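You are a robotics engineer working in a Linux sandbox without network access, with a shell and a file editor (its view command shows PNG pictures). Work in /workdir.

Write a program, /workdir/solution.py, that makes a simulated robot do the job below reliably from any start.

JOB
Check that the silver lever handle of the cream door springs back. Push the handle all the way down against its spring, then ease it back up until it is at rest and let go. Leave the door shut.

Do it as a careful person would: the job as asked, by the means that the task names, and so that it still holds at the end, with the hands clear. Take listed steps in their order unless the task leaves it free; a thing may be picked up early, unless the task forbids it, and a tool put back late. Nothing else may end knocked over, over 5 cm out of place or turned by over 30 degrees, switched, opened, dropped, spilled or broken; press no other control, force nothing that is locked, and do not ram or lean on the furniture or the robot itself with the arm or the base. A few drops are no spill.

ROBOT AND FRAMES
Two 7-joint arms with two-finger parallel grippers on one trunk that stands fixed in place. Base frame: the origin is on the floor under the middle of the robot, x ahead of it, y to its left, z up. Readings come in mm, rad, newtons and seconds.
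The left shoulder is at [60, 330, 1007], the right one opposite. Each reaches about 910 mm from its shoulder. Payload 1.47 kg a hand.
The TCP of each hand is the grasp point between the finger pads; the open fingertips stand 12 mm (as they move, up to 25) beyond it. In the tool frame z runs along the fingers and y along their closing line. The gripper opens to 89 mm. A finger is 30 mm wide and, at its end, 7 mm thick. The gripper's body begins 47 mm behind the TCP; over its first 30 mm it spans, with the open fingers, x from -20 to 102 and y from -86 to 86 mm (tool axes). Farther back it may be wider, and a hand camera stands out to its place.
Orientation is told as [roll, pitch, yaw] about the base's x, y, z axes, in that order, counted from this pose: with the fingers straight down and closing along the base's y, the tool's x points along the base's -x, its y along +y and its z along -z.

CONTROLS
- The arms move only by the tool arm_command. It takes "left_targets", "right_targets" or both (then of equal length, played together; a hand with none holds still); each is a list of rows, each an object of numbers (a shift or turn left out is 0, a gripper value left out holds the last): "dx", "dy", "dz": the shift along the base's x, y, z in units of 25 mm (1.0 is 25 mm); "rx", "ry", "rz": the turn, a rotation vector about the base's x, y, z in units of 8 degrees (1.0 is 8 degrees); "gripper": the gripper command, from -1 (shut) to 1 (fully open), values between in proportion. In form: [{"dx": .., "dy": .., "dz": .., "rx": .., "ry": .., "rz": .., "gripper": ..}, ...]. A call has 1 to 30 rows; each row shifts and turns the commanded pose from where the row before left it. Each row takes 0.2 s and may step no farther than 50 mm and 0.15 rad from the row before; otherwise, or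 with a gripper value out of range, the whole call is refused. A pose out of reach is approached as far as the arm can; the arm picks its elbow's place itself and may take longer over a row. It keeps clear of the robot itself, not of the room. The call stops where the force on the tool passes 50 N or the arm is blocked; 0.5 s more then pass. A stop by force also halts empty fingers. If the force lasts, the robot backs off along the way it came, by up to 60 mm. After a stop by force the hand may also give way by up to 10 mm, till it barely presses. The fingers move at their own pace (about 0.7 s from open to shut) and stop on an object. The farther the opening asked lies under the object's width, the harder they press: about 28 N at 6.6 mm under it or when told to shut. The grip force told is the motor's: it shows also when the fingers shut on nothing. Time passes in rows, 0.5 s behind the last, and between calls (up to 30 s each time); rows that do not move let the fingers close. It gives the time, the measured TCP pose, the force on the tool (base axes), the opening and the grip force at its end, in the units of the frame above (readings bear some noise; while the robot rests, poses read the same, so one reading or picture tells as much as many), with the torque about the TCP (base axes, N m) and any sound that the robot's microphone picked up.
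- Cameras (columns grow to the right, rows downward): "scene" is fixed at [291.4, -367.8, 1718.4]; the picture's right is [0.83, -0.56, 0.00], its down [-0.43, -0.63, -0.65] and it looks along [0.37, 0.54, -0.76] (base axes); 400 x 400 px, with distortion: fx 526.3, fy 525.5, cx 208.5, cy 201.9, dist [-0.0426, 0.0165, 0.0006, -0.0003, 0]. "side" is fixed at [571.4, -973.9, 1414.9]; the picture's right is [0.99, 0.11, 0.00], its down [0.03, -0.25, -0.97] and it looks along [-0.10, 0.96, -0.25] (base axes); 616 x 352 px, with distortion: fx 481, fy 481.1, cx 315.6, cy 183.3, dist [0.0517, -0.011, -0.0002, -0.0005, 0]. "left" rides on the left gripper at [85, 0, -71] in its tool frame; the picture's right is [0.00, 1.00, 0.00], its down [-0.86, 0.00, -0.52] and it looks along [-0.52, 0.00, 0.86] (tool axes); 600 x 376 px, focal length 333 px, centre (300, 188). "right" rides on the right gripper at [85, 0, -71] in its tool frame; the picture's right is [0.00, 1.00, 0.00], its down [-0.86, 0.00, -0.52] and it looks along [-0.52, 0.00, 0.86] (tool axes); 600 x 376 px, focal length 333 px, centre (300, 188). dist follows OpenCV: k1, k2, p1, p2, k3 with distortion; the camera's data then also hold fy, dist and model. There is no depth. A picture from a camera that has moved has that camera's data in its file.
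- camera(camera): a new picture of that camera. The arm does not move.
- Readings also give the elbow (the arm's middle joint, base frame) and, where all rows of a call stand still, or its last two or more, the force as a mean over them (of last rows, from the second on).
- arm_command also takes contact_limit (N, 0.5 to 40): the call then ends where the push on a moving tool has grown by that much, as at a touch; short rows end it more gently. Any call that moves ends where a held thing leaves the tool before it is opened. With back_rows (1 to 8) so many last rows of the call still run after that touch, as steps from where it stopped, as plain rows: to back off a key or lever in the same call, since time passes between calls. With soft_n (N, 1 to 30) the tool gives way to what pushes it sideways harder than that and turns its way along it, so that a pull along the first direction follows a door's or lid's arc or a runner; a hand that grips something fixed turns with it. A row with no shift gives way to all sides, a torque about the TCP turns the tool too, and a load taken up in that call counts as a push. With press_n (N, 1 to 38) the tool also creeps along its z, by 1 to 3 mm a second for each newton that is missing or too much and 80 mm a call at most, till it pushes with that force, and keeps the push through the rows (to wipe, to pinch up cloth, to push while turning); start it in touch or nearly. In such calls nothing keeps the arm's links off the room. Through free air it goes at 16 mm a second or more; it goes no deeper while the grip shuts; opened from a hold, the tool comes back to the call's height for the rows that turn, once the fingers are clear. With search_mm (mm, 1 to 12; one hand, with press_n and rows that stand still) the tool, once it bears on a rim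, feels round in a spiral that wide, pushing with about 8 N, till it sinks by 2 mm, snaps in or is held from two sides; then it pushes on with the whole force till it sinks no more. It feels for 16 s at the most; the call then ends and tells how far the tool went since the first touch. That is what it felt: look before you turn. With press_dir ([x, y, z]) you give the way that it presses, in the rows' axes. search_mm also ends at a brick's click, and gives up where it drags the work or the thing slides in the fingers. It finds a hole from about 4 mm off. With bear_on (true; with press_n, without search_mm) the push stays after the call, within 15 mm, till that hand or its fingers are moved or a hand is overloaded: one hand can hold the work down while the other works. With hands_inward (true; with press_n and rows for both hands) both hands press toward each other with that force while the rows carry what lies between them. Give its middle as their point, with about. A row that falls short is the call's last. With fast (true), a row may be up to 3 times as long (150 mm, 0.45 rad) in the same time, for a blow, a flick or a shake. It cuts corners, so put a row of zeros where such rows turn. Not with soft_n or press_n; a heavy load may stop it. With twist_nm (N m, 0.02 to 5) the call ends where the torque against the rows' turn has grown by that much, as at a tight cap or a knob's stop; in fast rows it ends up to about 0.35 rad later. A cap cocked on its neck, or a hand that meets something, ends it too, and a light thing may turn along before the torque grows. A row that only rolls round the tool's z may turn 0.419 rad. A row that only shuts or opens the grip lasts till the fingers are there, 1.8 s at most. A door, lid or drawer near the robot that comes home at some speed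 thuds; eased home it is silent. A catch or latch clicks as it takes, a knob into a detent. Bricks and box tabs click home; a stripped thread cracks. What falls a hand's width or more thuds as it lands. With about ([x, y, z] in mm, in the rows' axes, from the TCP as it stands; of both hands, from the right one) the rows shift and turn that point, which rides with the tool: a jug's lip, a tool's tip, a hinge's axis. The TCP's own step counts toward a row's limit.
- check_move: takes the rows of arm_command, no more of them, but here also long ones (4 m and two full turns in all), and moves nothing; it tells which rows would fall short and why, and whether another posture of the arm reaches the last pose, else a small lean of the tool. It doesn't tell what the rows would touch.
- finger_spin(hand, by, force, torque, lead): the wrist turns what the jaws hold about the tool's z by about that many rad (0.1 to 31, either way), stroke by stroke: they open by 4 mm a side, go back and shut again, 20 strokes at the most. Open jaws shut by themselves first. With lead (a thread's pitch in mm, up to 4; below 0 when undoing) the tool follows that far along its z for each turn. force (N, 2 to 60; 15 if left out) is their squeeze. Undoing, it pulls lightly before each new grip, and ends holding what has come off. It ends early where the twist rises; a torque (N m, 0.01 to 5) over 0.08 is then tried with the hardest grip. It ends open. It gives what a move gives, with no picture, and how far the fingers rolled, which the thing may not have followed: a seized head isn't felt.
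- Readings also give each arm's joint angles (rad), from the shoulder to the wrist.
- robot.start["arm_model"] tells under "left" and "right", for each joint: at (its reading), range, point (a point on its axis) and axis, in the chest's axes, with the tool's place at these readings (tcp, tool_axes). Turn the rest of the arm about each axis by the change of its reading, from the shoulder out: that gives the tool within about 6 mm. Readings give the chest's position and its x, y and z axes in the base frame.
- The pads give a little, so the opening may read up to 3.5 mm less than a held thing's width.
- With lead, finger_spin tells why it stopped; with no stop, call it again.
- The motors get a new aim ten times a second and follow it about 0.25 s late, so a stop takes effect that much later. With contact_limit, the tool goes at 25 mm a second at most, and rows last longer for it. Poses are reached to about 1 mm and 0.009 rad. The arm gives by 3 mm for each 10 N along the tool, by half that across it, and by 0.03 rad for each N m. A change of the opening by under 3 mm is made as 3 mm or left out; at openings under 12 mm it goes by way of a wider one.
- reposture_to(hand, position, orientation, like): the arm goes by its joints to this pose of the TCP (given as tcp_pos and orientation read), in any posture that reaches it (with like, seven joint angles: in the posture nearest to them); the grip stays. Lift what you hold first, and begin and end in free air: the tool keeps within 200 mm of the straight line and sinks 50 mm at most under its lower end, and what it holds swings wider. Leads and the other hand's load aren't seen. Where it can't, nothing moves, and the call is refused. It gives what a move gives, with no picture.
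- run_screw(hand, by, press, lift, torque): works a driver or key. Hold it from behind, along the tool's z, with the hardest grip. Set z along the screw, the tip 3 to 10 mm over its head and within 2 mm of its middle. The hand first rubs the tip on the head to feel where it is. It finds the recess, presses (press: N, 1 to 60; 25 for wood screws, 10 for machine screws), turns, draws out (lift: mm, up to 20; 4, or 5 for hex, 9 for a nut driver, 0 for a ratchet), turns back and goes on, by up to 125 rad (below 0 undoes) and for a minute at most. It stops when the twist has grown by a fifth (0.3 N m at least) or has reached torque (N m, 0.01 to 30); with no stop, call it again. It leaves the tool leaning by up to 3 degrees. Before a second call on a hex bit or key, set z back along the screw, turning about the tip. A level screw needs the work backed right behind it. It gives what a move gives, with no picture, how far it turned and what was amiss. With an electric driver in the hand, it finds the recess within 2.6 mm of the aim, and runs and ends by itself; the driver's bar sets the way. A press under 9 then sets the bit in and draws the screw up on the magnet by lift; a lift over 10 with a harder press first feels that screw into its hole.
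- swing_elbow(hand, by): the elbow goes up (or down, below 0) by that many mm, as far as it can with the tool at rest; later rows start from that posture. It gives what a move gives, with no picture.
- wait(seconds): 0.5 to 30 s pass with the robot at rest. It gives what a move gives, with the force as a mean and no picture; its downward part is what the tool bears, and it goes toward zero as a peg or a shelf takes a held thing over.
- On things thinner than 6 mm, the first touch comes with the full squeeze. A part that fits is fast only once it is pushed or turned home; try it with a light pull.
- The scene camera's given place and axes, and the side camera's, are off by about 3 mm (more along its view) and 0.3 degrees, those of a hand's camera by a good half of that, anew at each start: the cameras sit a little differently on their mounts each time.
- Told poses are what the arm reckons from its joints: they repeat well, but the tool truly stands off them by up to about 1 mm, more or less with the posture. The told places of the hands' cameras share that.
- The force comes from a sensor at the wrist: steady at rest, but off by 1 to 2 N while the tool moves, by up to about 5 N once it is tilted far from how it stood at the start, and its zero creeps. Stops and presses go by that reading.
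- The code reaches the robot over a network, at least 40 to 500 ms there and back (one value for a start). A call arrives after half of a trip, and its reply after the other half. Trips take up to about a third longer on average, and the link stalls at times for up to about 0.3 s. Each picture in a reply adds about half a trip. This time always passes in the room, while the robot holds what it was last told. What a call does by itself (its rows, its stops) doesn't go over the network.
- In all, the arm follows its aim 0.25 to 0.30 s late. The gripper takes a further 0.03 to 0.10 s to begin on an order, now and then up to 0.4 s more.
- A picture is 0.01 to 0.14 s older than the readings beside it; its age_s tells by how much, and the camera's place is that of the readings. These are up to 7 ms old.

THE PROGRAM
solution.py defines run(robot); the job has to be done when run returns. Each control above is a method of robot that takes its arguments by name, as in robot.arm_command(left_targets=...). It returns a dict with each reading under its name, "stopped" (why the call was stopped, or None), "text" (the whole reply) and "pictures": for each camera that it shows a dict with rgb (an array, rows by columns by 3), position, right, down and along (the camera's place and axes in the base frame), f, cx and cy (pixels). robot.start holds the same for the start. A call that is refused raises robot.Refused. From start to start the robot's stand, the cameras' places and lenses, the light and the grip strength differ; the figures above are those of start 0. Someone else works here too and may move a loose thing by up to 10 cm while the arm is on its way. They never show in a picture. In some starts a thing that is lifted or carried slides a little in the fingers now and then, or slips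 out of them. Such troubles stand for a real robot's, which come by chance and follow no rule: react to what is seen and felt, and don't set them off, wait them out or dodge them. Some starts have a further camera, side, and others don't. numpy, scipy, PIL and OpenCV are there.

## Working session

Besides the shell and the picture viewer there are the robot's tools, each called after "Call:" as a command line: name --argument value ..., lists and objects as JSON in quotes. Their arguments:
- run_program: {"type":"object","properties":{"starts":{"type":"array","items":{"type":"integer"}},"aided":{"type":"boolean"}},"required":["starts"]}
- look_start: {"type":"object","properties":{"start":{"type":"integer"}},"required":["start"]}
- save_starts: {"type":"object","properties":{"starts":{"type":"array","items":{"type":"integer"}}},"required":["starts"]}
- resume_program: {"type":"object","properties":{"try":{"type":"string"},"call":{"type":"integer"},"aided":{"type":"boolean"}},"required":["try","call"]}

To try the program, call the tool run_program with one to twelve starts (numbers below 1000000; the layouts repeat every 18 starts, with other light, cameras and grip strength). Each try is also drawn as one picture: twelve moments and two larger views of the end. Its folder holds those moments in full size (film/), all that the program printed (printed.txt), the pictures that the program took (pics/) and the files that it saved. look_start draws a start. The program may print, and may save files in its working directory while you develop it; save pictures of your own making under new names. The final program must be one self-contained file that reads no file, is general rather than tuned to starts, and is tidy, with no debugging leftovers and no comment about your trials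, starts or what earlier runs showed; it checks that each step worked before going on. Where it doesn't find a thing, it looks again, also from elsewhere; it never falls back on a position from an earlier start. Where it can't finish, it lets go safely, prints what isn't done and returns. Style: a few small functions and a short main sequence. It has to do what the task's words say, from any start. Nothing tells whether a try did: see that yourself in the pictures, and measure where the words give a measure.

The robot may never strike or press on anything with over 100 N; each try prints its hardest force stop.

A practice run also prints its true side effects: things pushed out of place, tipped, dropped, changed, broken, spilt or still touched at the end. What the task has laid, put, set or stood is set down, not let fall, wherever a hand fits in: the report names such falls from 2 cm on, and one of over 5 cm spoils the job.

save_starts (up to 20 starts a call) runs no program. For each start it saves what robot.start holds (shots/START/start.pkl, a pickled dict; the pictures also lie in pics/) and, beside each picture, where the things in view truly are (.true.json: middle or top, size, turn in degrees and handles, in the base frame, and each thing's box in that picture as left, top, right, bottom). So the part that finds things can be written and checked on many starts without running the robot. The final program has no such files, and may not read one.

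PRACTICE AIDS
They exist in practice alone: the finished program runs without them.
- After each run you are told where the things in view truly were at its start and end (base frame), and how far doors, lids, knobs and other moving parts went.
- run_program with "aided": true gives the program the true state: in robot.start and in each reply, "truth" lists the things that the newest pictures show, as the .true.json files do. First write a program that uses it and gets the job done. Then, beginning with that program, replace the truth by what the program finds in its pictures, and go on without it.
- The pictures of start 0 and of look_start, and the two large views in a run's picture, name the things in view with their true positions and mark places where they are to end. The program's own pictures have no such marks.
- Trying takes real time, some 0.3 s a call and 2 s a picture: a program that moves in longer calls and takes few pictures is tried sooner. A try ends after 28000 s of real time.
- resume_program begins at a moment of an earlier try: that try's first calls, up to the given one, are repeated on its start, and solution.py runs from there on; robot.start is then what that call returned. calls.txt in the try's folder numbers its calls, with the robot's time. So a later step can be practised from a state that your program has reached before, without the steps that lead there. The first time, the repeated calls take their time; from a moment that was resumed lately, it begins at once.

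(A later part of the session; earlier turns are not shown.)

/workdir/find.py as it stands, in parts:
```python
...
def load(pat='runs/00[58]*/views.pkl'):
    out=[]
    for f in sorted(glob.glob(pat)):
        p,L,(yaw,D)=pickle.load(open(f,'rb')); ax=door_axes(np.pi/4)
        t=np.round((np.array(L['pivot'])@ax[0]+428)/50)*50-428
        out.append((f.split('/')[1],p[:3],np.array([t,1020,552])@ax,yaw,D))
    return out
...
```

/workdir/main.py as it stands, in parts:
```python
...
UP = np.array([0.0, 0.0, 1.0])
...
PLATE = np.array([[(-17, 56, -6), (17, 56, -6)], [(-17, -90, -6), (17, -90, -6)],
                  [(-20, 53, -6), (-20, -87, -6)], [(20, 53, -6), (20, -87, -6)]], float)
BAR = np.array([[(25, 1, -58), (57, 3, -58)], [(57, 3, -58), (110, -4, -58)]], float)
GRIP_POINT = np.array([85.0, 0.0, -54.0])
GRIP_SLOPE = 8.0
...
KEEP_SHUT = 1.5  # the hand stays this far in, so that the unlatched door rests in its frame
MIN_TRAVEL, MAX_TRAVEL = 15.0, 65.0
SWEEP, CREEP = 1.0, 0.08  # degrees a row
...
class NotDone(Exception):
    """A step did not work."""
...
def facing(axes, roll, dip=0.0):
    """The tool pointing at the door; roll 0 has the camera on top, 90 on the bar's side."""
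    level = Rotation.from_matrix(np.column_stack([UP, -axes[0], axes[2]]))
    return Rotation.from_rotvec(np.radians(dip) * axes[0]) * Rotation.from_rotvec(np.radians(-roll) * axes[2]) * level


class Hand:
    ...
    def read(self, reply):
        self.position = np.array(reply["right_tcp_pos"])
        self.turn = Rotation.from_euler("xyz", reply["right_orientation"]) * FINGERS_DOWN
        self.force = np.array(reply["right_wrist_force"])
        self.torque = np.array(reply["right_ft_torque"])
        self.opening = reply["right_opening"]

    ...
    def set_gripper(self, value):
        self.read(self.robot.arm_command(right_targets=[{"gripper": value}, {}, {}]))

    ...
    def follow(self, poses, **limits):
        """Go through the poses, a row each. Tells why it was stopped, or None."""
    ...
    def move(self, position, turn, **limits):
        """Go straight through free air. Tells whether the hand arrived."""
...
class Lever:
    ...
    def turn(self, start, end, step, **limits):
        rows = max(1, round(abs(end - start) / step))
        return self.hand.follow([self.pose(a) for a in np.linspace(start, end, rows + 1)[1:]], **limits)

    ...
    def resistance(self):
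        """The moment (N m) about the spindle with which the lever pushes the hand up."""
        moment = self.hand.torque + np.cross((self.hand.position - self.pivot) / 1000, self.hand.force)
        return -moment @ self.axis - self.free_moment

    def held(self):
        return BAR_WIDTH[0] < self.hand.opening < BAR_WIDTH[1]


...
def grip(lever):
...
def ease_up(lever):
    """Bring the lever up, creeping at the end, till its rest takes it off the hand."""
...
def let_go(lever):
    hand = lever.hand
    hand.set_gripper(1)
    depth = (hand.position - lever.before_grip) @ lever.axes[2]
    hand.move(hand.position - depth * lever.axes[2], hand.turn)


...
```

```bash
cd /workdir && cat main.py && cat dev.py && ls runs
```

```text
"""Check that a door's lever handle springs back.

The right hand finds the door and its handle with its own camera, grips the bar,
turns it about the spindle down to its stop, eases it back up to rest and lets go.

Lengths are in mm and the lever's angles in degrees, downward. The door's axes are
the rows of a matrix: along the bar, up, and into the door. The pivot is the point
where the spindle meets the door's face.
"""
import cv2
import numpy as np
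from scipy.ndimage import map_coordinates
from scipy.optimize import minimize
from scipy.spatial.transform import Rotation

UP = np.array([0.0, 0.0, 1.0])
FINGERS_DOWN = Rotation.from_euler("y", np.pi)  # the tool at orientation [0, 0, 0]
ELBOW_UP = [0.3, -0.3, 0.0, 2.6, -0.8, -0.7, 0.6]  # a level hand with room to roll both ways

# The handle's shape, from the pivot in the door's axes: the outline of the backplate,
# the two halves of the kinked bar, and the place and slope where the bar is gripped.
PLATE = np.array([[(-17, 56, -6), (17, 56, -6)], [(-17, -90, -6), (17, -90, -6)],
                  [(-20, 53, -6), (-20, -87, -6)], [(20, 53, -6), (20, -87, -6)]], float)
BAR = np.array([[(25, 1, -58), (57, 3, -58)], [(57, 3, -58), (110, -4, -58)]], float)
GRIP_POINT = np.array([85.0, 0.0, -54.0])
GRIP_SLOPE = 8.0
BAR_WIDTH = (10.0, 22.0)

VIEW_DISTANCE = 165.0  # from the door, for close pictures and before the grip
KEEP_SHUT = 1.5  # the hand stays this far in, so that the unlatched door rests in its frame
MIN_TRAVEL, MAX_TRAVEL = 15.0, 65.0
SWEEP, CREEP = 1.0, 0.08  # degrees a row
CREEP_ZONE = 4.0  # the last degrees before rest are crept


class NotDone(Exception):
    """A step did not work."""


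# ---------------------------------------------------------------- seeing

def floor_edge(pictures):
    """Where the warm-coloured floor ends: (clarity, the door's axes, its distance)."""
    spots, warmth = [], []
    for pic in pictures:
        rgb = cv2.blur(pic["rgb"].astype(np.float32), (3, 3))[::3, ::3]
        row, col = 3 * np.indices(rgb.shape[:2])[..., None]
        rays = pic["f"] * pic["along"] + (col - pic["cx"]) * pic["right"] + (row - pic["cy"]) * pic["down"]
        grey = rgb.mean(axis=2)
        use = (rays[..., 2] < -0.5 * pic["f"]) & (grey > 0.45 * np.median(grey))
        spots.append(pic["position"] - rays[use] * pic["position"][2] / rays[use][:, 2:])
        tint = np.log((rgb[use][:, 0] + 1) / (rgb[use][:, 2] + 1))
        warmth.append((tint - tint.mean()) / (tint.std() + 1e-6))
    spots, warmth = np.vstack(spots), np.concatenate(warmth)

    def split(yaw):
        depth = spots[:, :2] @ [np.cos(yaw), np.sin(yaw)]
        order = np.argsort(depth)
        gain = np.cumsum(warmth[order]) / len(order)
        return gain.max(), yaw, depth[order[gain.argmax()]]

    rough = max(map(split, np.radians(np.arange(-90, 91, 3))))[1]
    clarity, yaw, distance = max(map(split, rough + np.radians(np.arange(-3, 3, 0.1))))
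    inward = np.array([np.cos(yaw), np.sin(yaw), 0.0])
    return clarity, np.array([np.cross(UP, inward), UP, inward]), distance


def edge_maps(pic, axes, blur):
    """The strength, 0 to 1, of the picture's level edges and of its upright ones."""
    image = cv2.GaussianBlur(np.log(pic["rgb"].astype(np.float32) + 30), (0, 0), blur)
    grad_y, grad_x = np.gradient(image * blur, axis=(0, 1))
    row, col = np.indices(image.shape[:2])[..., None]
    maps = []
    for way in axes[:2]:
        x = pic["f"] * (way @ pic["right"]) - (col - pic["cx"]) * (way @ pic["along"])
        y = pic["f"] * (way @ pic["down"]) - (row - pic["cy"]) * (way @ pic["along"])
        across = np.linalg.norm(grad_x * y - grad_y * x, axis=2)
        lengthwise = np.linalg.norm(grad_x * x + grad_y * y, axis=2)
        strength = np.maximum(across - lengthwise, 0) / (np.hypot(x, y)[..., 0] + 1e-6)
        maps.append(strength / (strength + 0.04))
    return maps


def match(pic, maps, axes, lines, pivots, samples=24):
    """How well the handle's lines lie on edges, 0 to 1, for each of the pivots."""
    scores = []
    for start, end in lines:
        rays = pivots[..., None, :] + np.linspace(start, end, samples) @ axes - pic["position"]
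        scale = pic["f"] / (rays @ pic["along"])
        pixels = [pic["cy"] + scale * (rays @ pic["down"]), pic["cx"] + scale * (rays @ pic["right"])]
        edges = maps[int(start[0] == end[0])]
        scores.append(map_coordinates(edges, pixels, order=1).mean(axis=-1))
    return np.exp(np.log(np.array(scores) + 0.01).mean(axis=0))


def best_pivot(pic, axes, centre, reach, step, blur):
    """The (score, pivot) of the handle's best match on a grid around centre."""
    grid = np.meshgrid(*(np.arange(-r, r + 1, s) for r, s in zip(reach, step)))
    pivots = centre + np.stack(grid, axis=-1).reshape(-1, 3) @ axes
    scores = match(pic, edge_maps(pic, axes, blur), axes, [*PLATE, *BAR], pivots, samples=8)
    return scores.max(), pivots[scores.argmax()]


def fit_handle(pic, axes, guess):
    """The (score, pivot) of the handle in a close picture, fitted by its backplate."""
    score, pivot = best_pivot(pic, axes, guess, (24, 24, 36), (2, 2, 4), blur=2.5)
    for blur in (2.0, 1.0):
        maps = edge_maps(pic, axes, blur)
        simplex = pivot + blur * np.vstack([np.zeros(3), axes])
        pivot = minimize(lambda p: -match(pic, maps, axes, PLATE, p), pivot, method="Nelder-Mead",
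                         options={"initial_simplex": simplex, "xatol": 0.02}).x
    return score, pivot


def bar_angle(pic, axes, pivot):
    """The angle at which a band as wide as the bar covers most edges."""
    maps = edge_maps(pic, axes, 1.5)
    band = pivot + np.linspace(-7, 7, 15)[:, None] * UP
    angles = np.arange(-10, 45, 0.25)
    turned = [BAR[1] @ Rotation.from_euler("z", angle, degrees=True).as_matrix() for angle in angles]
    return angles[np.argmax([match(pic, maps, axes, [line], band).mean() for line in turned])]


# ---------------------------------------------------------------- moving

def facing(axes, roll, dip=0.0):
    """The tool pointing at the door; roll 0 has the camera on top, 90 on the bar's side."""
    level = Rotation.from_matrix(np.column_stack([UP, -axes[0], axes[2]]))
    return Rotation.from_rotvec(np.radians(dip) * axes[0]) * Rotation.from_rotvec(np.radians(-roll) * axes[2]) * level


class Hand:
    """The right hand, with its last readings and the pose that it was last sent to."""

    def __init__(self, robot):
        self.robot = robot
        self.read(robot.start)
        self.aim = self.position, self.turn

    def read(self, reply):
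        self.position = np.array(reply["right_tcp_pos"])
        self.turn = Rotation.from_euler("xyz", reply["right_orientation"]) * FINGERS_DOWN
        self.force = np.array(reply["right_wrist_force"])
        self.torque = np.array(reply["right_ft_torque"])
        self.opening = reply["right_opening"]

    def look(self):
        return self.robot.camera(camera="right")["pictures"]["right"]

    def set_gripper(self, value):
        self.read(self.robot.arm_command(right_targets=[{"gripper": value}, {}, {}]))

    def reposture(self, position, turn):
        orientation = (turn * FINGERS_DOWN.inv()).as_euler("xyz")
        self.read(self.robot.reposture_to(hand="right", position=position.tolist(),
                                          orientation=orientation.tolist(), like=ELBOW_UP))
        self.aim = self.position, self.turn

    def follow(self, poses, **limits):
        """Go through the poses, a row each. Tells why it was stopped, or None."""
        for first in range(0, len(poses), 30):
            rows, aim = [], self.aim
            for pose in poses[first:first + 30]:
                step = np.r_[(pose[0] - aim[0]) / 25, (pose[1] * aim[1].inv()).as_rotvec(degrees=True) / 8]
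                rows.append(dict(zip(("dx", "dy", "dz", "rx", "ry", "rz"), step.tolist())))
                aim = pose
            reply = self.robot.arm_command(right_targets=rows, **limits)
            self.read(reply)
            self.aim = (self.position, self.turn) if reply["stopped"] else aim
            if reply["stopped"]:
                return reply["stopped"]
        return None

    def move(self, position, turn, **limits):
        """Go straight through free air. Tells whether the hand arrived."""
        start, start_turn = self.aim
        swing = (turn * start_turn.inv()).as_rotvec()
        rows = int(max(np.linalg.norm(position - start) / 20, np.linalg.norm(swing) / 0.12)) + 1
        stopped = self.follow([(start + part * (position - start), Rotation.from_rotvec(part * swing) * start_turn)
                               for part in np.linspace(0, 1, rows + 1)[1:]], **limits)
        self.aim = self.position, self.turn
        near = np.linalg.norm(self.position - position) < 4 and (turn * self.turn.inv()).magnitude() < 0.05
        return near and not stopped


class Lever:
    """The lever as the hand works it."""

    def __init__(self, hand, axes, pivot):
        self.hand, self.axes, self.pivot = hand, axes, pivot
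        self.axis = -axes[2]
        self.grip_turn = facing(axes, 90 + GRIP_SLOPE)
        self.grip_point = pivot + GRIP_POINT @ axes
        self.before_grip = self.grip_point - (VIEW_DISTANCE + GRIP_POINT[2]) * axes[2]
        self.free_moment = 0.0

    def pose(self, angle):
        swing = Rotation.from_rotvec(np.radians(angle) * self.axis)
        arm = self.grip_point - self.pivot + KEEP_SHUT * self.axes[2]
        return self.pivot + swing.apply(arm), swing * self.grip_turn

    def turn(self, start, end, step, **limits):
        rows = max(1, round(abs(end - start) / step))
        return self.hand.follow([self.pose(a) for a in np.linspace(start, end, rows + 1)[1:]], **limits)

    def angle(self):
        along, up, _ = self.axes @ (self.hand.position - self.pivot)
        return np.degrees(np.arctan2(-up, along))

    def resistance(self):
        """The moment (N m) about the spindle with which the lever pushes the hand up."""
        moment = self.hand.torque + np.cross((self.hand.position - self.pivot) / 1000, self.hand.force)
        return -moment @ self.axis - self.free_moment

    def held(self):
        return BAR_WIDTH[0] < self.hand.opening < BAR_WIDTH[1]


# ---------------------------------------------------------------- steps

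def find_door(hand):
    """The door's axes and distance, seen with the hands pointing down."""
    pictures = [hand.robot.start["pictures"][side] for side in ("left", "right")]
    for shift in ((0, -60, 40), (-40, 60, 0), None):
        clarity, axes, distance = floor_edge(pictures)
        if clarity > 0.3 and 300 < distance < 1000:
            return axes, distance
        if shift:
            hand.move(hand.position + shift, hand.turn, contact_limit=10)
            pictures = [hand.look()]
    raise NotDone("the door was not found")


def find_handle(hand, axes, distance):
    """Face the door and look along it for the handle; gives its rough pivot."""
    post = np.array([hand.position @ axes[0], 1160, distance - 270]) @ axes
    turn = facing(axes, 0, dip=10)
    hand.reposture(post, turn)
    for shift in ((0, 0, 0), (-150, 0, 0), (-150, -120, 40), (100, -120, 40), (-300, 60, 0)):
        if any(shift):
            hand.move(post + shift @ axes, turn)
        centre = np.array([hand.position @ axes[0], 1020, distance]) @ axes
        score, pivot = best_pivot(hand.look(), axes, centre, (440, 240, 15), (4, 4, 15), blur=2.5)
        print(f"handle search: match {score:.2f}")
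        if score > 0.42:
            return pivot
    raise NotDone("the handle was not found")


def view_handle(hand, axes, guess, roll):
    """A close picture of the handle and the pivot that it shows."""
    for shift in ((0, 0, 0), (0, 15, -20), (15, -15, 20)):
        if not hand.move(guess + np.add(shift, (0, 0, -VIEW_DISTANCE)) @ axes, facing(axes, roll)):
            continue
        pic = hand.look()
        score, pivot = fit_handle(pic, axes, guess)
        if score > 0.35:
            return pic, pivot
    raise NotDone("the handle was not seen from close by")


def grip(lever):
    hand = lever.hand
    if not (hand.move(lever.before_grip, lever.grip_turn)
            and hand.move(lever.grip_point, lever.grip_turn, contact_limit=8)):
        raise NotDone("the hand did not get to the bar")
    lever.free_moment += lever.resistance()
    hand.set_gripper(-1)
    if not lever.held():
        raise NotDone(f"the bar is not in the fingers (opening {hand.opening} mm)")
    hand.follow([lever.pose(0)])


def push_down(lever):
    """Turn till something resists, and make sure with a small push that it is the stop."""
    for _ in range(8):
        angle = lever.angle()
        if angle > MAX_TRAVEL - 2:
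            break
        stopped = lever.turn(angle, min(angle + 30, MAX_TRAVEL), SWEEP, twist_nm=0.5, contact_limit=15)
        if not lever.held():
            raise NotDone("the bar left the fingers")
        if stopped:
            angle, before = lever.angle(), lever.resistance()
            lever.turn(angle, angle + 2, SWEEP / 3)
            if lever.resistance() - before > 0.45:
                if lever.angle() < MIN_TRAVEL:
                    raise NotDone("the lever is blocked and was not forced")
                print(f"at the stop: {lever.angle():.1f} degrees down, {lever.resistance():.2f} N m")
                return
    raise NotDone("the lever's stop was not felt")


def ease_up(lever):
    """Bring the lever up, creeping at the end, till its rest takes it off the hand."""
    angle = min(lever.angle(), CREEP_ZONE)
    lever.turn(lever.angle(), angle, SWEEP)
    spring = []
    while angle > -2 * CREEP_ZONE and lever.held():
        if lever.resistance() < -0.2:
            print(f"at rest: {lever.angle():.1f} degrees; the spring gave {np.median(spring or [0]):.2f} N m")
            return True
        spring.append(lever.resistance())
        lever.turn(angle, angle - 0.5, CREEP)
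        angle -= 0.5
    return False


def let_go(lever):
    hand = lever.hand
    hand.set_gripper(1)
    depth = (hand.position - lever.before_grip) @ lever.axes[2]
    hand.move(hand.position - depth * lever.axes[2], hand.turn)


def work_lever(lever):
    """Down, up and let go; whatever goes wrong, the lever is eased up before it is let go."""
    try:
        grip(lever)
        push_down(lever)
    finally:
        at_rest = lever.held() and ease_up(lever)
        let_go(lever)
    if not at_rest:
        raise NotDone("the lever's rest was not felt")


def check_handle(hand):
    axes, distance = find_door(hand)
    rough = find_handle(hand, axes, distance)
    # Views half a turn apart cancel the error in the camera's mounting.
    _, first = view_handle(hand, axes, rough, roll=-90)
    hand.move(hand.position, facing(axes, 0))
    before, second = view_handle(hand, axes, first, roll=90)
    if np.linalg.norm(first - second) > 20:
        raise NotDone("the two views of the handle disagree")
    work_lever(Lever(hand, axes, (first + second) / 2))
    after, last = view_handle(hand, axes, first, roll=90)
    droop = bar_angle(after, axes, second) - bar_angle(before, axes, second)
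    gap = (second - last) @ axes[2]
    print(f"after letting go: lever {droop:.1f} degrees from its rest, door {gap:.1f} mm from its place")
    if abs(droop) > 3 or gap > 8:
        raise NotDone("the lever or the door is not back in its place")


def run(robot):
    try:
        check_handle(Hand(robot))
        print("Done: the handle went down to its stop and is back at rest; the door is shut.")
    except (NotDone, robot.Refused) as trouble:
        print(f"Not done: {trouble}")


import pickle as _pk
_run, _fit, _Lever = run, fit_handle, Lever
_log = []
def fit_handle(pic, axes, guess):
    r = _fit(pic, axes, guess); _log.append((pic, axes, guess, r)); return r
class _Spy:
    def __init__(s, robot): s._r = robot; s.start = robot.start; s.Refused = robot.Refused; s.lines = []; s.maxF = 0; s.lever = None
    def __getattr__(s, name):
        def call(**kw):
            r = getattr(s._r, name)(**kw)
            if 'right_tcp_pos' in r:
                ax = np.array([[-.7071, .7071, 0], [0, 0, 1], [.7071, .7071, 0]])
                heard = [l for l in r['text'].split('\n') if 'heard' in l]
                L = getattr(s, 'lever', None)
                if L: L.hand.read(r)
                s.lines.append('%s t%.1f p%s F%s T%s open %.1f ang %s res %s now %s q %s %s %s' % (name, r['t'], (ax @ r['right_tcp_pos']).round(1), (ax @ r['right_wrist_force']).round(1), (ax @ r['right_ft_torque']).round(2), r['right_opening'], L and round(L.angle(), 1), L and round(L.resistance(), 2), [x.get('now') for x in r.get('truth', [])], r['right_joint angles'], r['stopped'], heard))
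                if heard: print('HEARD', r['t'], heard)
                s.maxF = max(s.maxF, np.linalg.norm(r['right_wrist_force']))
            return r
        return call
class Lever(_Lever):
    def __init__(s, hand, axes, pivot):
        super().__init__(hand, axes, pivot); hand.robot.lever = s
        ax = np.array([[-1, 1, 0], [0, 0, 2**.5], [1, 1, 0]]) / 2**.5; p = ax @ pivot
        print('pivot err', (p - [np.round((p[0] + 428) / 50) * 50 - 428, 1020, 552]).round(1), 'scores', [round(float(l[3][0]), 2) for l in _log])
def run(robot):
    spy = _Spy(robot)
    try: _run(spy)
    finally:
        print('maxF %.1f' % spy.maxF)
        _pk.dump(_log, open('fits.pkl', 'wb')); open('trace.txt', 'w').write('\n'.join(spy.lines))
003_start2
004_start0
005_start3
005_start4
006_start3
007_start3
007_start4
008_start0
008_start1
008_start10
008_start11
008_start2
008_start21
008_start25
008_start30
008_start5
008_start6
008_start7
008_start9
009_start0
009_start10
009_start30
010_start0
010_start10
010_start30
```

```bash
cd /workdir && cat runs/010_start30/trace.txt; echo; cat runs/010_start10/trace.txt
```

```text
reposture_to t4.4 p[-381.1 1160.3  281.4] F[-0.8  0.  -0.1] T[0.   0.13 0.03] open 88.8 ang None res None now [-0.0, 0.0] q [0.3, -0.358, -0.093, 2.608, -0.929, -0.688, 0.658] None []
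arm_command t8.5 p[-524.3 1020.4  397.9] F[-1.   0.   0.3] T[ 0.02  0.14 -0.01] open 88.8 ang None res None now [-0.0, 0.0] q [0.145, 0.607, -0.024, 2.068, -0.693, -1.215, 1.869] None []
arm_command t12.4 p[-523.5 1019.8  397.8] F[-1.3 -0.2 -0.1] T[-0.02  0.21 -0.02] open 88.8 ang None res None now [-0.0, 0.0] q [0.436, 0.649, -0.377, 2.04, -0.644, -1.312, 0.473] None []
arm_command t15.9 p[-527.1 1020.2  378.4] F[-1.1  0.4  0.1] T[0.06 0.15 0.  ] open 88.8 ang None res None now [-0.0, 0.0] q [0.759, 0.78, -0.824, 2.063, -0.553, -1.48, -0.866] None []
arm_command t18.0 p[-439.7 1020.9  383.5] F[-0.6  0.3  0.1] T[0.04 0.09 0.  ] open 88.8 ang 0.1 res 0.02 now [-0.0, 0.0] q [1.037, 0.688, -0.864, 2.272, -0.405, -1.438, -1.103] None []
arm_command t23.1 p[-441.8 1021.3  495.1] F[-1.2  0.4 -0.1] T[ 0.06  0.18 -0.01] open 88.8 ang -0.1 res 0.03 now [-0.0, 0.0] q [0.93, 0.86, -0.745, 1.838, -0.351, -1.203, -1.004] None []
arm_command t25.4 p[-441.9 1020.6  494.7] F[-1.2  0.3 -0.2] T[ 0.04  0.06 -0.19] open 15.6 ang 0.3 res -0.19 now [-0.0, -0.0] q [0.932, 0.859, -0.747, 1.843, -0.351, -1.203, -1.009] None []
arm_command t26.2 p[-441.9 1020.6  494.7] F[ 0.1  0.2 -3.8] T[-0.05 -0.17 -0.21] open 15.6 ang 0.3 res -0.21 now [-0.0, -0.0] q [0.932, 0.86, -0.747, 1.841, -0.351, -1.203, -1.009] None []
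arm_command t32.9 p[-453.   978.3  494.6] F[-0.6  2.3 -3.6] T[0.04 0.02 0.09] open 15.6 ang 30.3 res 0.2 now [29.8, -0.0] q [0.993, 1.075, -0.899, 1.78, -0.234, -1.295, -1.386] None []
arm_command t36.1 p[-461.5  966.1  494.8] F[-1.3  2.2 -0.1] T[0.16 0.27 0.28] open 15.6 ang 40.3 res 0.32 now [39.7, 0.0] q [0.99, 1.148, -0.941, 1.745, -0.197, -1.321, -1.513] stopped in row 13 (right hand): the torque grew by the amount asked; the commanded pose is now the measured one []
arm_command t38.0 p[-461.7  965.7  494.8] F[ 0.8  4.8 -4.1] T[0.13 0.59 0.76] open 16.1 ang 40.6 res 1.08 now [40.0, -0.0] q [0.995, 1.15, -0.944, 1.747, -0.195, -1.318, -1.522] None []
arm_command t44.6 p[-443.4 1004.2  495. ] F[-0.7  2.2 -4.7] T[0.19 0.11 0.05] open 15.6 ang 11.5 res 0.19 now [11.1, -0.0] q [0.965, 0.93, -0.805, 1.829, -0.314, -1.23, -1.155] None []
arm_command t46.7 p[-441.9 1014.5  494.8] F[-1.1  1.3 -3. ] T[0.04 0.35 0.01] open 15.6 ang 4.5 res 0.08 now [4.2, -0.0] q [0.948, 0.881, -0.77, 1.84, -0.342, -1.206, -1.063] None []
arm_command t48.6 p[-442.  1015.3  495.2] F[-1.2  1.6 -3.3] T[-0.17  0.19 -0.01] open 15.6 ang 3.9 res 0.09 now [3.7, -0.0] q [0.944, 0.878, -0.766, 1.84, -0.344, -1.204, -1.056] None []
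arm_command t50.4 p[-442.  1015.5  495.2] F[-1.1  2.6 -3.8] T[ 0.18  0.18 -0.11] open 15.6 ang 3.8 res 0.08 now [3.5, -0.0] q [0.944, 0.878, -0.764, 1.84, -0.346, -1.204, -1.052] None []
arm_command t52.3 p[-441.9 1016.4  494.8] F[-1.3  2.8 -4. ] T[ 0.2   0.18 -0.11] open 15.6 ang 3.2 res 0.09 now [2.9, -0.0] q [0.944, 0.871, -0.763, 1.841, -0.347, -1.199, -1.045] None []
arm_command t54.1 p[-441.9 1016.6  494.8] F[-1.5  2.4 -3.9] T[ 0.16  0.28 -0.11] open 15.6 ang 3.1 res 0.06 now [2.7, -0.0] q [0.942, 0.871, -0.761, 1.841, -0.347, -1.199, -1.044] None []
arm_command t56.0 p[-441.9 1017.4  495. ] F[-1.   2.2 -3.8] T[ 0.14  0.16 -0.11] open 15.6 ang 2.5 res 0.04 now [2.0, -0.0] q [0.941, 0.866, -0.757, 1.843, -0.351, -1.196, -1.033] None []
arm_command t57.8 p[-441.8 1018.7  495.3] F[-0.8  1.8 -3. ] T[-0.06  0.11 -0.06] open 15.6 ang 1.6 res 0.07 now [1.3, -0.0] q [0.939, 0.86, -0.754, 1.843, -0.354, -1.194, -1.023] None []
arm_command t59.7 p[-441.8 1019.   495.4] F[-0.6  2.4 -4.1] T[ 0.18  0.13 -0.11] open 15.6 ang 1.4 res 0.06 now [1.1, -0.0] q [0.937, 0.86, -0.752, 1.843, -0.354, -1.194, -1.021] None []
arm_command t61.5 p[-441.9 1019.8  495.2] F[ 0.3  2.8 -5.5] T[-0.11  0.07 -0.11] open 15.6 ang 0.9 res 0.11 now [0.6, -0.0] q [0.935, 0.857, -0.75, 1.843, -0.358, -1.192, -1.014] None ['heard: thud']
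arm_command t63.4 p[-441.9 1020.6  495. ] F[ 0.2  2.9 -5.6] T[-0.13  0.04 -0.11] open 15.6 ang 0.3 res 0.11 now [0.0, -0.0] q [0.934, 0.853, -0.747, 1.843, -0.36, -1.19, -1.007] None []
arm_command t65.2 p[-441.9 1020.7  495. ] F[-0.3  2.3 -3.8] T[ 0.01  0.05 -0.36] open 15.6 ang 0.3 res -0.19 now [-0.0, -0.0] q [0.934, 0.852, -0.747, 1.843, -0.363, -1.187, -1.002] None []
arm_command t67.1 p[-441.9 1020.7  495.1] F[-0.1  2.2 -3.8] T[-0.01 -0.04 -0.64] open 15.6 ang 0.3 res -0.48 now [-0.0, -0.0] q [0.932, 0.852, -0.745, 1.843, -0.363, -1.187, -1.0] None []
arm_command t69.4 p[-441.9 1020.3  495. ] F[-1.1  0.5  0.2] T[ 0.07  0.17 -0.  ] open 88.8 ang 0.6 res 0.01 now [-0.0, 0.0] q [0.932, 0.852, -0.745, 1.845, -0.361, -1.189, -1.002] None []
arm_command t71.2 p[-438.9 1018.   383.3] F[-0.9  0.6  0.1] T[0.08 0.14 0.01] open 88.8 ang 2.1 res 0.03 now [-0.0, 0.0] q [1.011, 0.66, -0.838, 2.276, -0.445, -1.412, -1.122] None []
arm_command t72.8 p[-528.2 1020.   378.6] F[-1.1  0.2 -0.2] T[ 0.03  0.15 -0.01] open 88.8 ang 164.6 res -0.04 now [-0.0, 0.0] q [0.74, 0.777, -0.803, 2.056, -0.562, -1.482, -0.874] None []
reposture_to t4.8 p[-383.  1160.3  275.4] F[-0.   0.   0.1] T[ 0.03 -0.04  0.01] open 88.8 ang None res None now [-0.0, 0.0] q [0.302, -0.363, -0.12, 2.611, -0.972, -0.702, 0.675] None []
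arm_command t8.6 p[-516.5 1024.5  380. ] F[-0.2  0.  -0.6] T[ 0.02 -0.02  0.02] open 88.8 ang None res None now [-0.0, 0.0] q [0.164, 0.562, -0.063, 2.138, -0.709, -1.251, 1.881] None []
arm_command t12.3 p[-516.7 1023.8  380. ] F[ 0.2 -1.   0.2] T[-0.08 -0.07  0.02] open 88.8 ang None res None now [-0.0, 0.0] q [0.45, 0.606, -0.398, 2.117, -0.654, -1.346, 0.45] None []
arm_command t15.7 p[-524.3 1026.8  385. ] F[ 0.  -0.3 -0.1] T[-0.01 -0.05  0.02] open 88.8 ang None res None now [-0.0, 0.0] q [0.754, 0.761, -0.812, 2.044, -0.576, -1.454, -0.859] None []
arm_command t17.6 p[-437.6 1024.4  386.5] F[ 0.1 -0.3 -0.1] T[-0.02 -0.07  0.02] open 88.8 ang -0.4 res -0.0 now [-0.0, 0.0] q [1.03, 0.674, -0.852, 2.264, -0.415, -1.426, -1.112] None []
arm_command t22.6 p[-438.4 1022.7  498.1] F[-0.2 -0.3 -0.4] T[-0.01 -0.02  0.02] open 88.8 ang 0.7 res -0.0 now [-0.0, 0.0] q [0.93, 0.853, -0.733, 1.836, -0.347, -1.189, -1.019] None []
arm_command t24.6 p[-438.5 1021.1  497.7] F[-1.2 -2.6 -0.6] T[ 0.06  0.12 -0.1 ] open 15.5 ang 1.8 res -0.32 now [-0.0, 0.0] q [0.93, 0.855, -0.73, 1.836, -0.344, -1.192, -1.021] None []
arm_command t25.3 p[-438.4 1021.1  497.9] F[ 0.2 -4.5 -2.3] T[ 0.01  0.03 -0.2 ] open 15.5 ang 1.8 res -0.58 now [-0.0, -0.0] q [0.929, 0.857, -0.73, 1.834, -0.344, -1.194, -1.021] None []
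arm_command t26.3 p[-438.5 1021.1  498.1] F[-0.3 -0.3 -0.1] T[ 0.11 -0.11  0.13] open 15.5 ang 1.8 res 0.1 now [-0.0, 0.0] q [0.927, 0.855, -0.73, 1.834, -0.349, -1.19, -1.023] stopped in row 3 (right hand): the torque grew by the amount asked; the commanded pose is now the measured one []
arm_command t28.1 p[-438.8 1017.3  498.2] F[ 1.2 -0.5 -2.9] T[-0.09 -0.23  0.54] open 15.5 ang 4.3 res 0.52 now [2.4, -0.0] q [0.934, 0.869, -0.742, 1.831, -0.346, -1.197, -1.058] None []
arm_command t34.9 p[-452.4  973.7  498.4] F[ 2.3 -2.1 -1.8] T[-0.05  0.09  0.78] open 15.5 ang 35.0 res 0.76 now [32.5, -0.0] q [0.972, 1.077, -0.871, 1.761, -0.241, -1.29, -1.461] None []
arm_command t38.8 p[-460.2  966.1  498.6] F[ 0.5  0.2 -0.8] T[-0.01 -0.03  0.69] open 19.1 ang 42.1 res 0.74 now [40.0, 0.0] q [0.97, 1.162, -0.935, 1.709, -0.208, -1.33, -1.625] stopped in row 17 (right hand): the force on the tool changed by as much as was asked; the commanded pose now lies on the row's line, as far along as the tool got []
arm_command t40.6 p[-460.6  966.4  498.8] F[ 4.3  3.  -3.6] T[-0.06  0.06  0.98] open 17.2 ang 42.2 res 1.42 now [40.0, -0.0] q [0.974, 1.138, -0.92, 1.726, -0.218, -1.307, -1.587] None []
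arm_command t47.2 p[-442.6 1003.7  498.9] F[-3.5 -0.4 -0.1] T[-0.08  0.08  0.42] open 15.5 ang 13.9 res 0.32 now [12.0, 0.0] q [0.939, 0.92, -0.763, 1.815, -0.318, -1.22, -1.206] None []
arm_command t49.4 p[-441.2 1015.4  498.6] F[-4.2 -0.5  0.3] T[-0.18  0.14  0.47] open 15.5 ang 5.8 res 0.4 now [4.1, 0.0] q [0.92, 0.869, -0.723, 1.827, -0.342, -1.194, -1.103] None []
arm_command t51.1 p[-441.1 1016.   498.6] F[-4.  -0.5  0.3] T[-0.08 -0.08  0.44] open 15.5 ang 5.3 res 0.37 now [3.6, 0.0] q [0.918, 0.866, -0.719, 1.829, -0.342, -1.192, -1.096] None []
arm_command t52.9 p[-441.  1016.5  498.6] F[-4.1 -0.4  0. ] T[-0.11  0.06  0.44] open 15.5 ang 5.0 res 0.38 now [3.3, 0.0] q [0.918, 0.86, -0.719, 1.831, -0.346, -1.187, -1.091] None []
arm_command t54.7 p[-441.  1017.3  498.7] F[-2.2 -0.1 -2.2] T[-0.03 -0.05  0.48] open 15.5 ang 4.5 res 0.46 now [2.8, -0.0] q [0.916, 0.862, -0.714, 1.829, -0.339, -1.192, -1.087] None []
arm_command t56.5 p[-440.9 1017.6  498.8] F[-3.3 -0.3  0.2] T[-0.1  -0.21  0.42] open 15.5 ang 4.2 res 0.38 now [2.5, 0.0] q [0.913, 0.857, -0.714, 1.829, -0.351, -1.185, -1.08] None []
arm_command t58.3 p[-440.9 1018.6  498.6] F[-3.9 -0.1 -0.1] T[-0.12  0.05  0.36] open 15.5 ang 3.6 res 0.34 now [2.0, 0.0] q [0.913, 0.855, -0.71, 1.831, -0.347, -1.185, -1.075] None []
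arm_command t60.1 p[-440.9 1019.3  498.9] F[-2.3 -0.5 -2.4] T[-0.1   0.12  0.41] open 15.5 ang 3.1 res 0.36 now [1.4, -0.0] q [0.911, 0.852, -0.707, 1.831, -0.351, -1.182, -1.066] None []
arm_command t61.8 p[-440.7 1019.8  498.7] F[-3.4 -0.3 -0.6] T[-0.01 -0.08  0.23] open 15.5 ang 2.7 res 0.2 now [1.0, 0.0] q [0.909, 0.848, -0.705, 1.833, -0.351, -1.18, -1.059] None []
arm_command t63.7 p[-441.  1020.6  498.9] F[-3.  -0.5 -0.3] T[-0.01 -0.29  0.25] open 15.5 ang 2.2 res 0.2 now [0.5, 0.0] q [0.908, 0.845, -0.703, 1.833, -0.354, -1.178, -1.052] None []
arm_command t65.5 p[-440.9 1021.3  498.6] F[-3.1 -0.4 -2. ] T[-0.06 -0.11  0.23] open 15.5 ang 1.7 res 0.2 now [0.0, -0.0] q [0.906, 0.841, -0.7, 1.833, -0.356, -1.176, -1.045] None []
arm_command t67.3 p[-440.9 1021.4  498.6] F[-3.5 -0.3 -0.8] T[-0.06  0.    0.08] open 15.5 ang 1.6 res 0.06 now [-0.0, 0.0] q [0.906, 0.841, -0.7, 1.833, -0.356, -1.176, -1.045] None []
arm_command t69.0 p[-440.9 1021.4  498.5] F[-2.9 -0.4 -0.8] T[-0.02  0.01  0.02] open 15.5 ang 1.6 res -0.01 now [-0.0, 0.0] q [0.902, 0.841, -0.696, 1.831, -0.358, -1.18, -1.042] None []
arm_command t70.8 p[-440.9 1021.4  498.6] F[-4.  -0.4 -0.1] T[-0.06  0.05 -0.31] open 15.5 ang 1.6 res -0.35 now [-0.0, 0.0] q [0.904, 0.838, -0.696, 1.834, -0.363, -1.173, -1.038] None []
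arm_command t72.6 p[-439.5 1024.2  499.4] F[-0.1 -0.6 -0.1] T[-0.05 -0.02  0.02] open 88.8 ang -0.3 res -0.02 now [-0.0, 0.0] q [0.901, 0.834, -0.693, 1.831, -0.361, -1.175, -1.03] None []
arm_command t74.4 p[-437.6 1021.9  386.6] F[-0.1 -0.2  0.2] T[ 0.01 -0.02  0.02] open 88.8 ang 1.3 res 0.01 now [-0.0, 0.0] q [0.997, 0.661, -0.813, 2.262, -0.428, -1.422, -1.147] None []
arm_command t76.0 p[-524.4 1025.2  386.4] F[-0.1 -0.6  0.3] T[-0.04 -0.03  0.01] open 88.8 ang -142.0 res 0.02 now [-0.0, 0.0] q [0.728, 0.745, -0.771, 2.046, -0.583, -1.438, -0.883] None []
```

```bash
cd /workdir && cat > ov2.py <<'EOF'
import pickle, sys, numpy as np, cv2
from main import *
log = pickle.load(open(sys.argv[1] + '/fits.pkl', 'rb'))
tiles = []
for pic, axes, guess, (score, pivot) in log[:2]:
    def px(P):
        r = P - pic['position']; s = pic['f'] / (r @ pic['along'])
        return np.array([pic['cx'] + s * (r @ pic['right']), pic['cy'] + s * (r @ pic['down'])])
    c = px(pivot + np.array([0, -17, -6]) @ axes)
    x0, y0 = int(c[0] - 120), int(c[1] - 70)
    K = 4
    im = cv2.resize(pic['rgb'][max(y0,0):y0 + 140, x0:x0 + 240], None, fx=K, fy=K, interpolation=cv2.INTER_CUBIC).copy()
    for a, b in [*PLATE, *BAR]:
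        for p in np.linspace(a, b, 10):
            q = (px(pivot + p @ axes) - [x0, max(y0,0)] + .5) * K
            cv2.circle(im, tuple(int(v) for v in q), 1, (255, 0, 0), -1)
    tiles.append(im)
    ax = np.array([[-1, 1, 0], [0, 0, 2**.5], [1, 1, 0]]) / 2**.5
    print(score, ax @ pivot)
cv2.imwrite('ov2.png', np.vstack(tiles)[..., ::-1])
EOF
python3 ov2.py runs/010_start10; cat runs/010_start10/printed.txt; ls runs/010_start10
```

```text
0.6626414789470582 [-525.86224844 1026.10586516  550.73040852]
0.6271888141492856 [-523.2380292  1021.40457888  550.70157236]
handle search: match 0.57
pivot err [ 3.4  3.8 -1.3] scores [0.66, 0.63]
at the stop: 42.2 degrees down, 1.42 N m
at rest: 1.6 degrees; the spring gave 0.35 N m
after letting go: lever 0.8 degrees from its rest, door -0.1 mm from its place
Done: the handle went down to its stop and is back at rest; the door is shut.
maxF 6.4
calls.txt
film
film.png
fits.pkl
pics
printed.txt
solution.py
trace.txt
```

View /workdir/ov2.png

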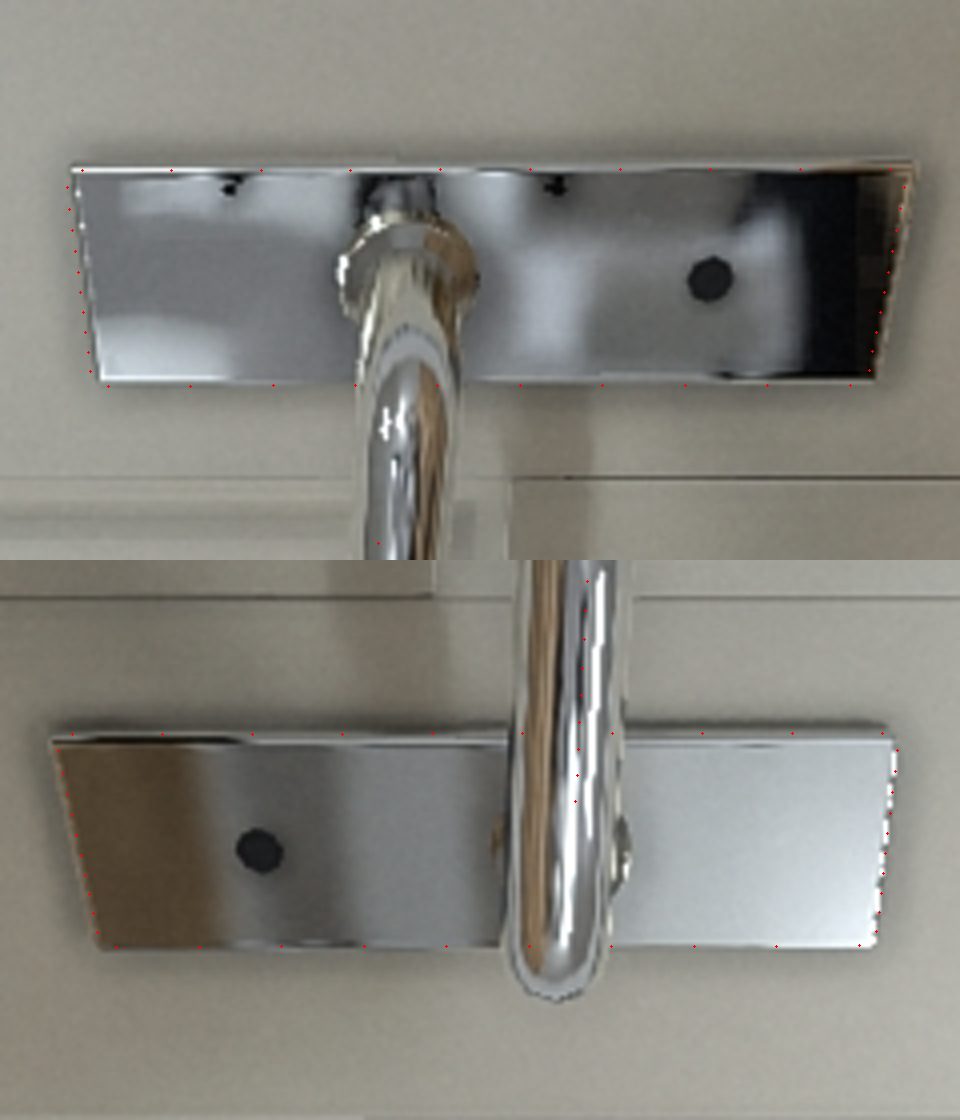

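```bash
cd /workdir && cp main.py main_v1.py && python3 - <<'EOF'
s = open('main.py').read()

old = s[s.index('class Lever:'):s.index('    def turn(self, start, end')]
new = '''class Lever:
    """The lever as the hand works it."""

    def __init__(self, hand, axes, pivot):
        self.hand, self.axes, self.pivot = hand, axes, pivot
        self.axis = -axes[2]
        self.free_moment = 0.0

    def pose(self, angle, depth=KEEP_SHUT):
        """The hand's pose on the bar at this angle, and this much nearer to the door."""
        swing = Rotation.from_rotvec(np.radians(angle) * self.axis)
        arm = GRIP_POINT @ self.axes + depth * self.axes[2]
        return self.pivot + swing.apply(arm), swing * facing(self.axes, 90 + GRIP_SLOPE)

'''
s = s.replace(old, new)

old = s[s.index('def grip(lever):'):s.index('def ease_up(lever):')]
new = '''def grip(lever):
    """Take the bar between the fingers, which centre the hand on it."""
    hand = lever.hand
    if not (hand.move(*lever.pose(0, -CLEAR)) and hand.move(*lever.pose(0, 0), contact_limit=8)):
        raise NotDone("the hand did not get to the bar")
    lever.free_moment += lever.resistance()
    hand.set_gripper(-1)
    if not lever.held():
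        raise NotDone(f"the bar is not in the fingers (opening {hand.opening} mm)")
    lever.pivot = lever.pivot + (hand.position - lever.pose(0)[0]) * UP
    hand.follow([lever.pose(0)])


def push_down(lever):
    """Turn till something resists, and make sure with a small push that it is the stop."""
    if lever.turn(0, MIN_TRAVEL, SWEEP, twist_nm=1.5, contact_limit=20):
        raise NotDone("the lever is blocked and was not forced")
    while lever.held() and lever.angle() < MAX_TRAVEL:
        angle = lever.angle()
        if lever.turn(angle, angle + 30, SWEEP, twist_nm=0.5, contact_limit=15):
            angle, before = lever.angle(), lever.resistance()
            lever.turn(angle, angle + 2, SWEEP / 3)
            if lever.held() and (lever.resistance() - before > 0.4 or lever.angle() < angle + 0.5):
                print(f"at the stop: {lever.angle():.1f} degrees down, {lever.resistance():.2f} N m")
                return
    raise NotDone("the lever's stop was not felt")


'''
s = s.replace(old, new)
s = s.replace('''    depth = (hand.position - lever.before_grip) @ lever.axes[2]
    hand.move(hand.position - depth * lever.axes[2], hand.turn)
''', '''    depth = (hand.position - lever.pose(0, -CLEAR)[0]) @ lever.axes[2]
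    hand.move(hand.position - depth * lever.axes[2], hand.turn)
''')
s = s.replace('''VIEW_DISTANCE = 165.0  # from the door, for close pictures and before the grip
''', '''VIEW_DISTANCE = 165.0  # from the door, for close pictures
CLEAR = 110.0  # from the bar, before the grip and after it
''')
s = s.replace('BAR_WIDTH = (10.0, 22.0)', 'BAR_WIDTH = (9.0, 26.0)')
s = s.replace('MIN_TRAVEL, MAX_TRAVEL = 15.0, 65.0', 'MIN_TRAVEL, MAX_TRAVEL = 12.0, 65.0')
open('main.py', 'w').write(s)
EOF
cat > exp_thud.py <<'EOF'

def work_lever(lever):
    hand = lever.hand
    grip(lever)
    heard = []
    spy = hand.robot
    def thuds(n0): return sum('thud' in l for l in spy.lines[n0:])
    def steps(size, rate):
        a = 2.5
        while a > -4 and lever.resistance() > -0.2:
            lever.turn(a, a - size, rate); a -= size
    def cont(rate):
        lever.turn(2.5, -1.0, rate)
    strategies = {'step.5/.08': lambda: steps(.5, .08), 'cont.15': lambda: cont(.15), 'cont.08': lambda: cont(.08), 'cont.04': lambda: cont(.04), 'cont.02': lambda: cont(.02)}
    res = {k: [] for k in strategies}
    for rep in range(6):
        for k, f in strategies.items():
            lever.turn(lever.angle(), 7, SWEEP); lever.turn(7, 2.5, SWEEP / 2)
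            n0 = len(spy.lines); f(); res[k].append((thuds(n0), round(float(lever.resistance()), 1)))
    for k in res: print(k, sum(r[0] for r in res[k]), res[k])
    let_go(lever)
EOF
sed -i "s/if heard: print('HEARD', r\['t'\], heard)/if heard and not QUIET: print('HEARD', r['t'], heard)/; s/^_log = \[\]/_log = []; QUIET = False/" dev.py
(cat main.py dev.py exp_thud.py; echo "QUIET = True") > solution.py; python3 -c "import solution"
```

```text
(no output)
```

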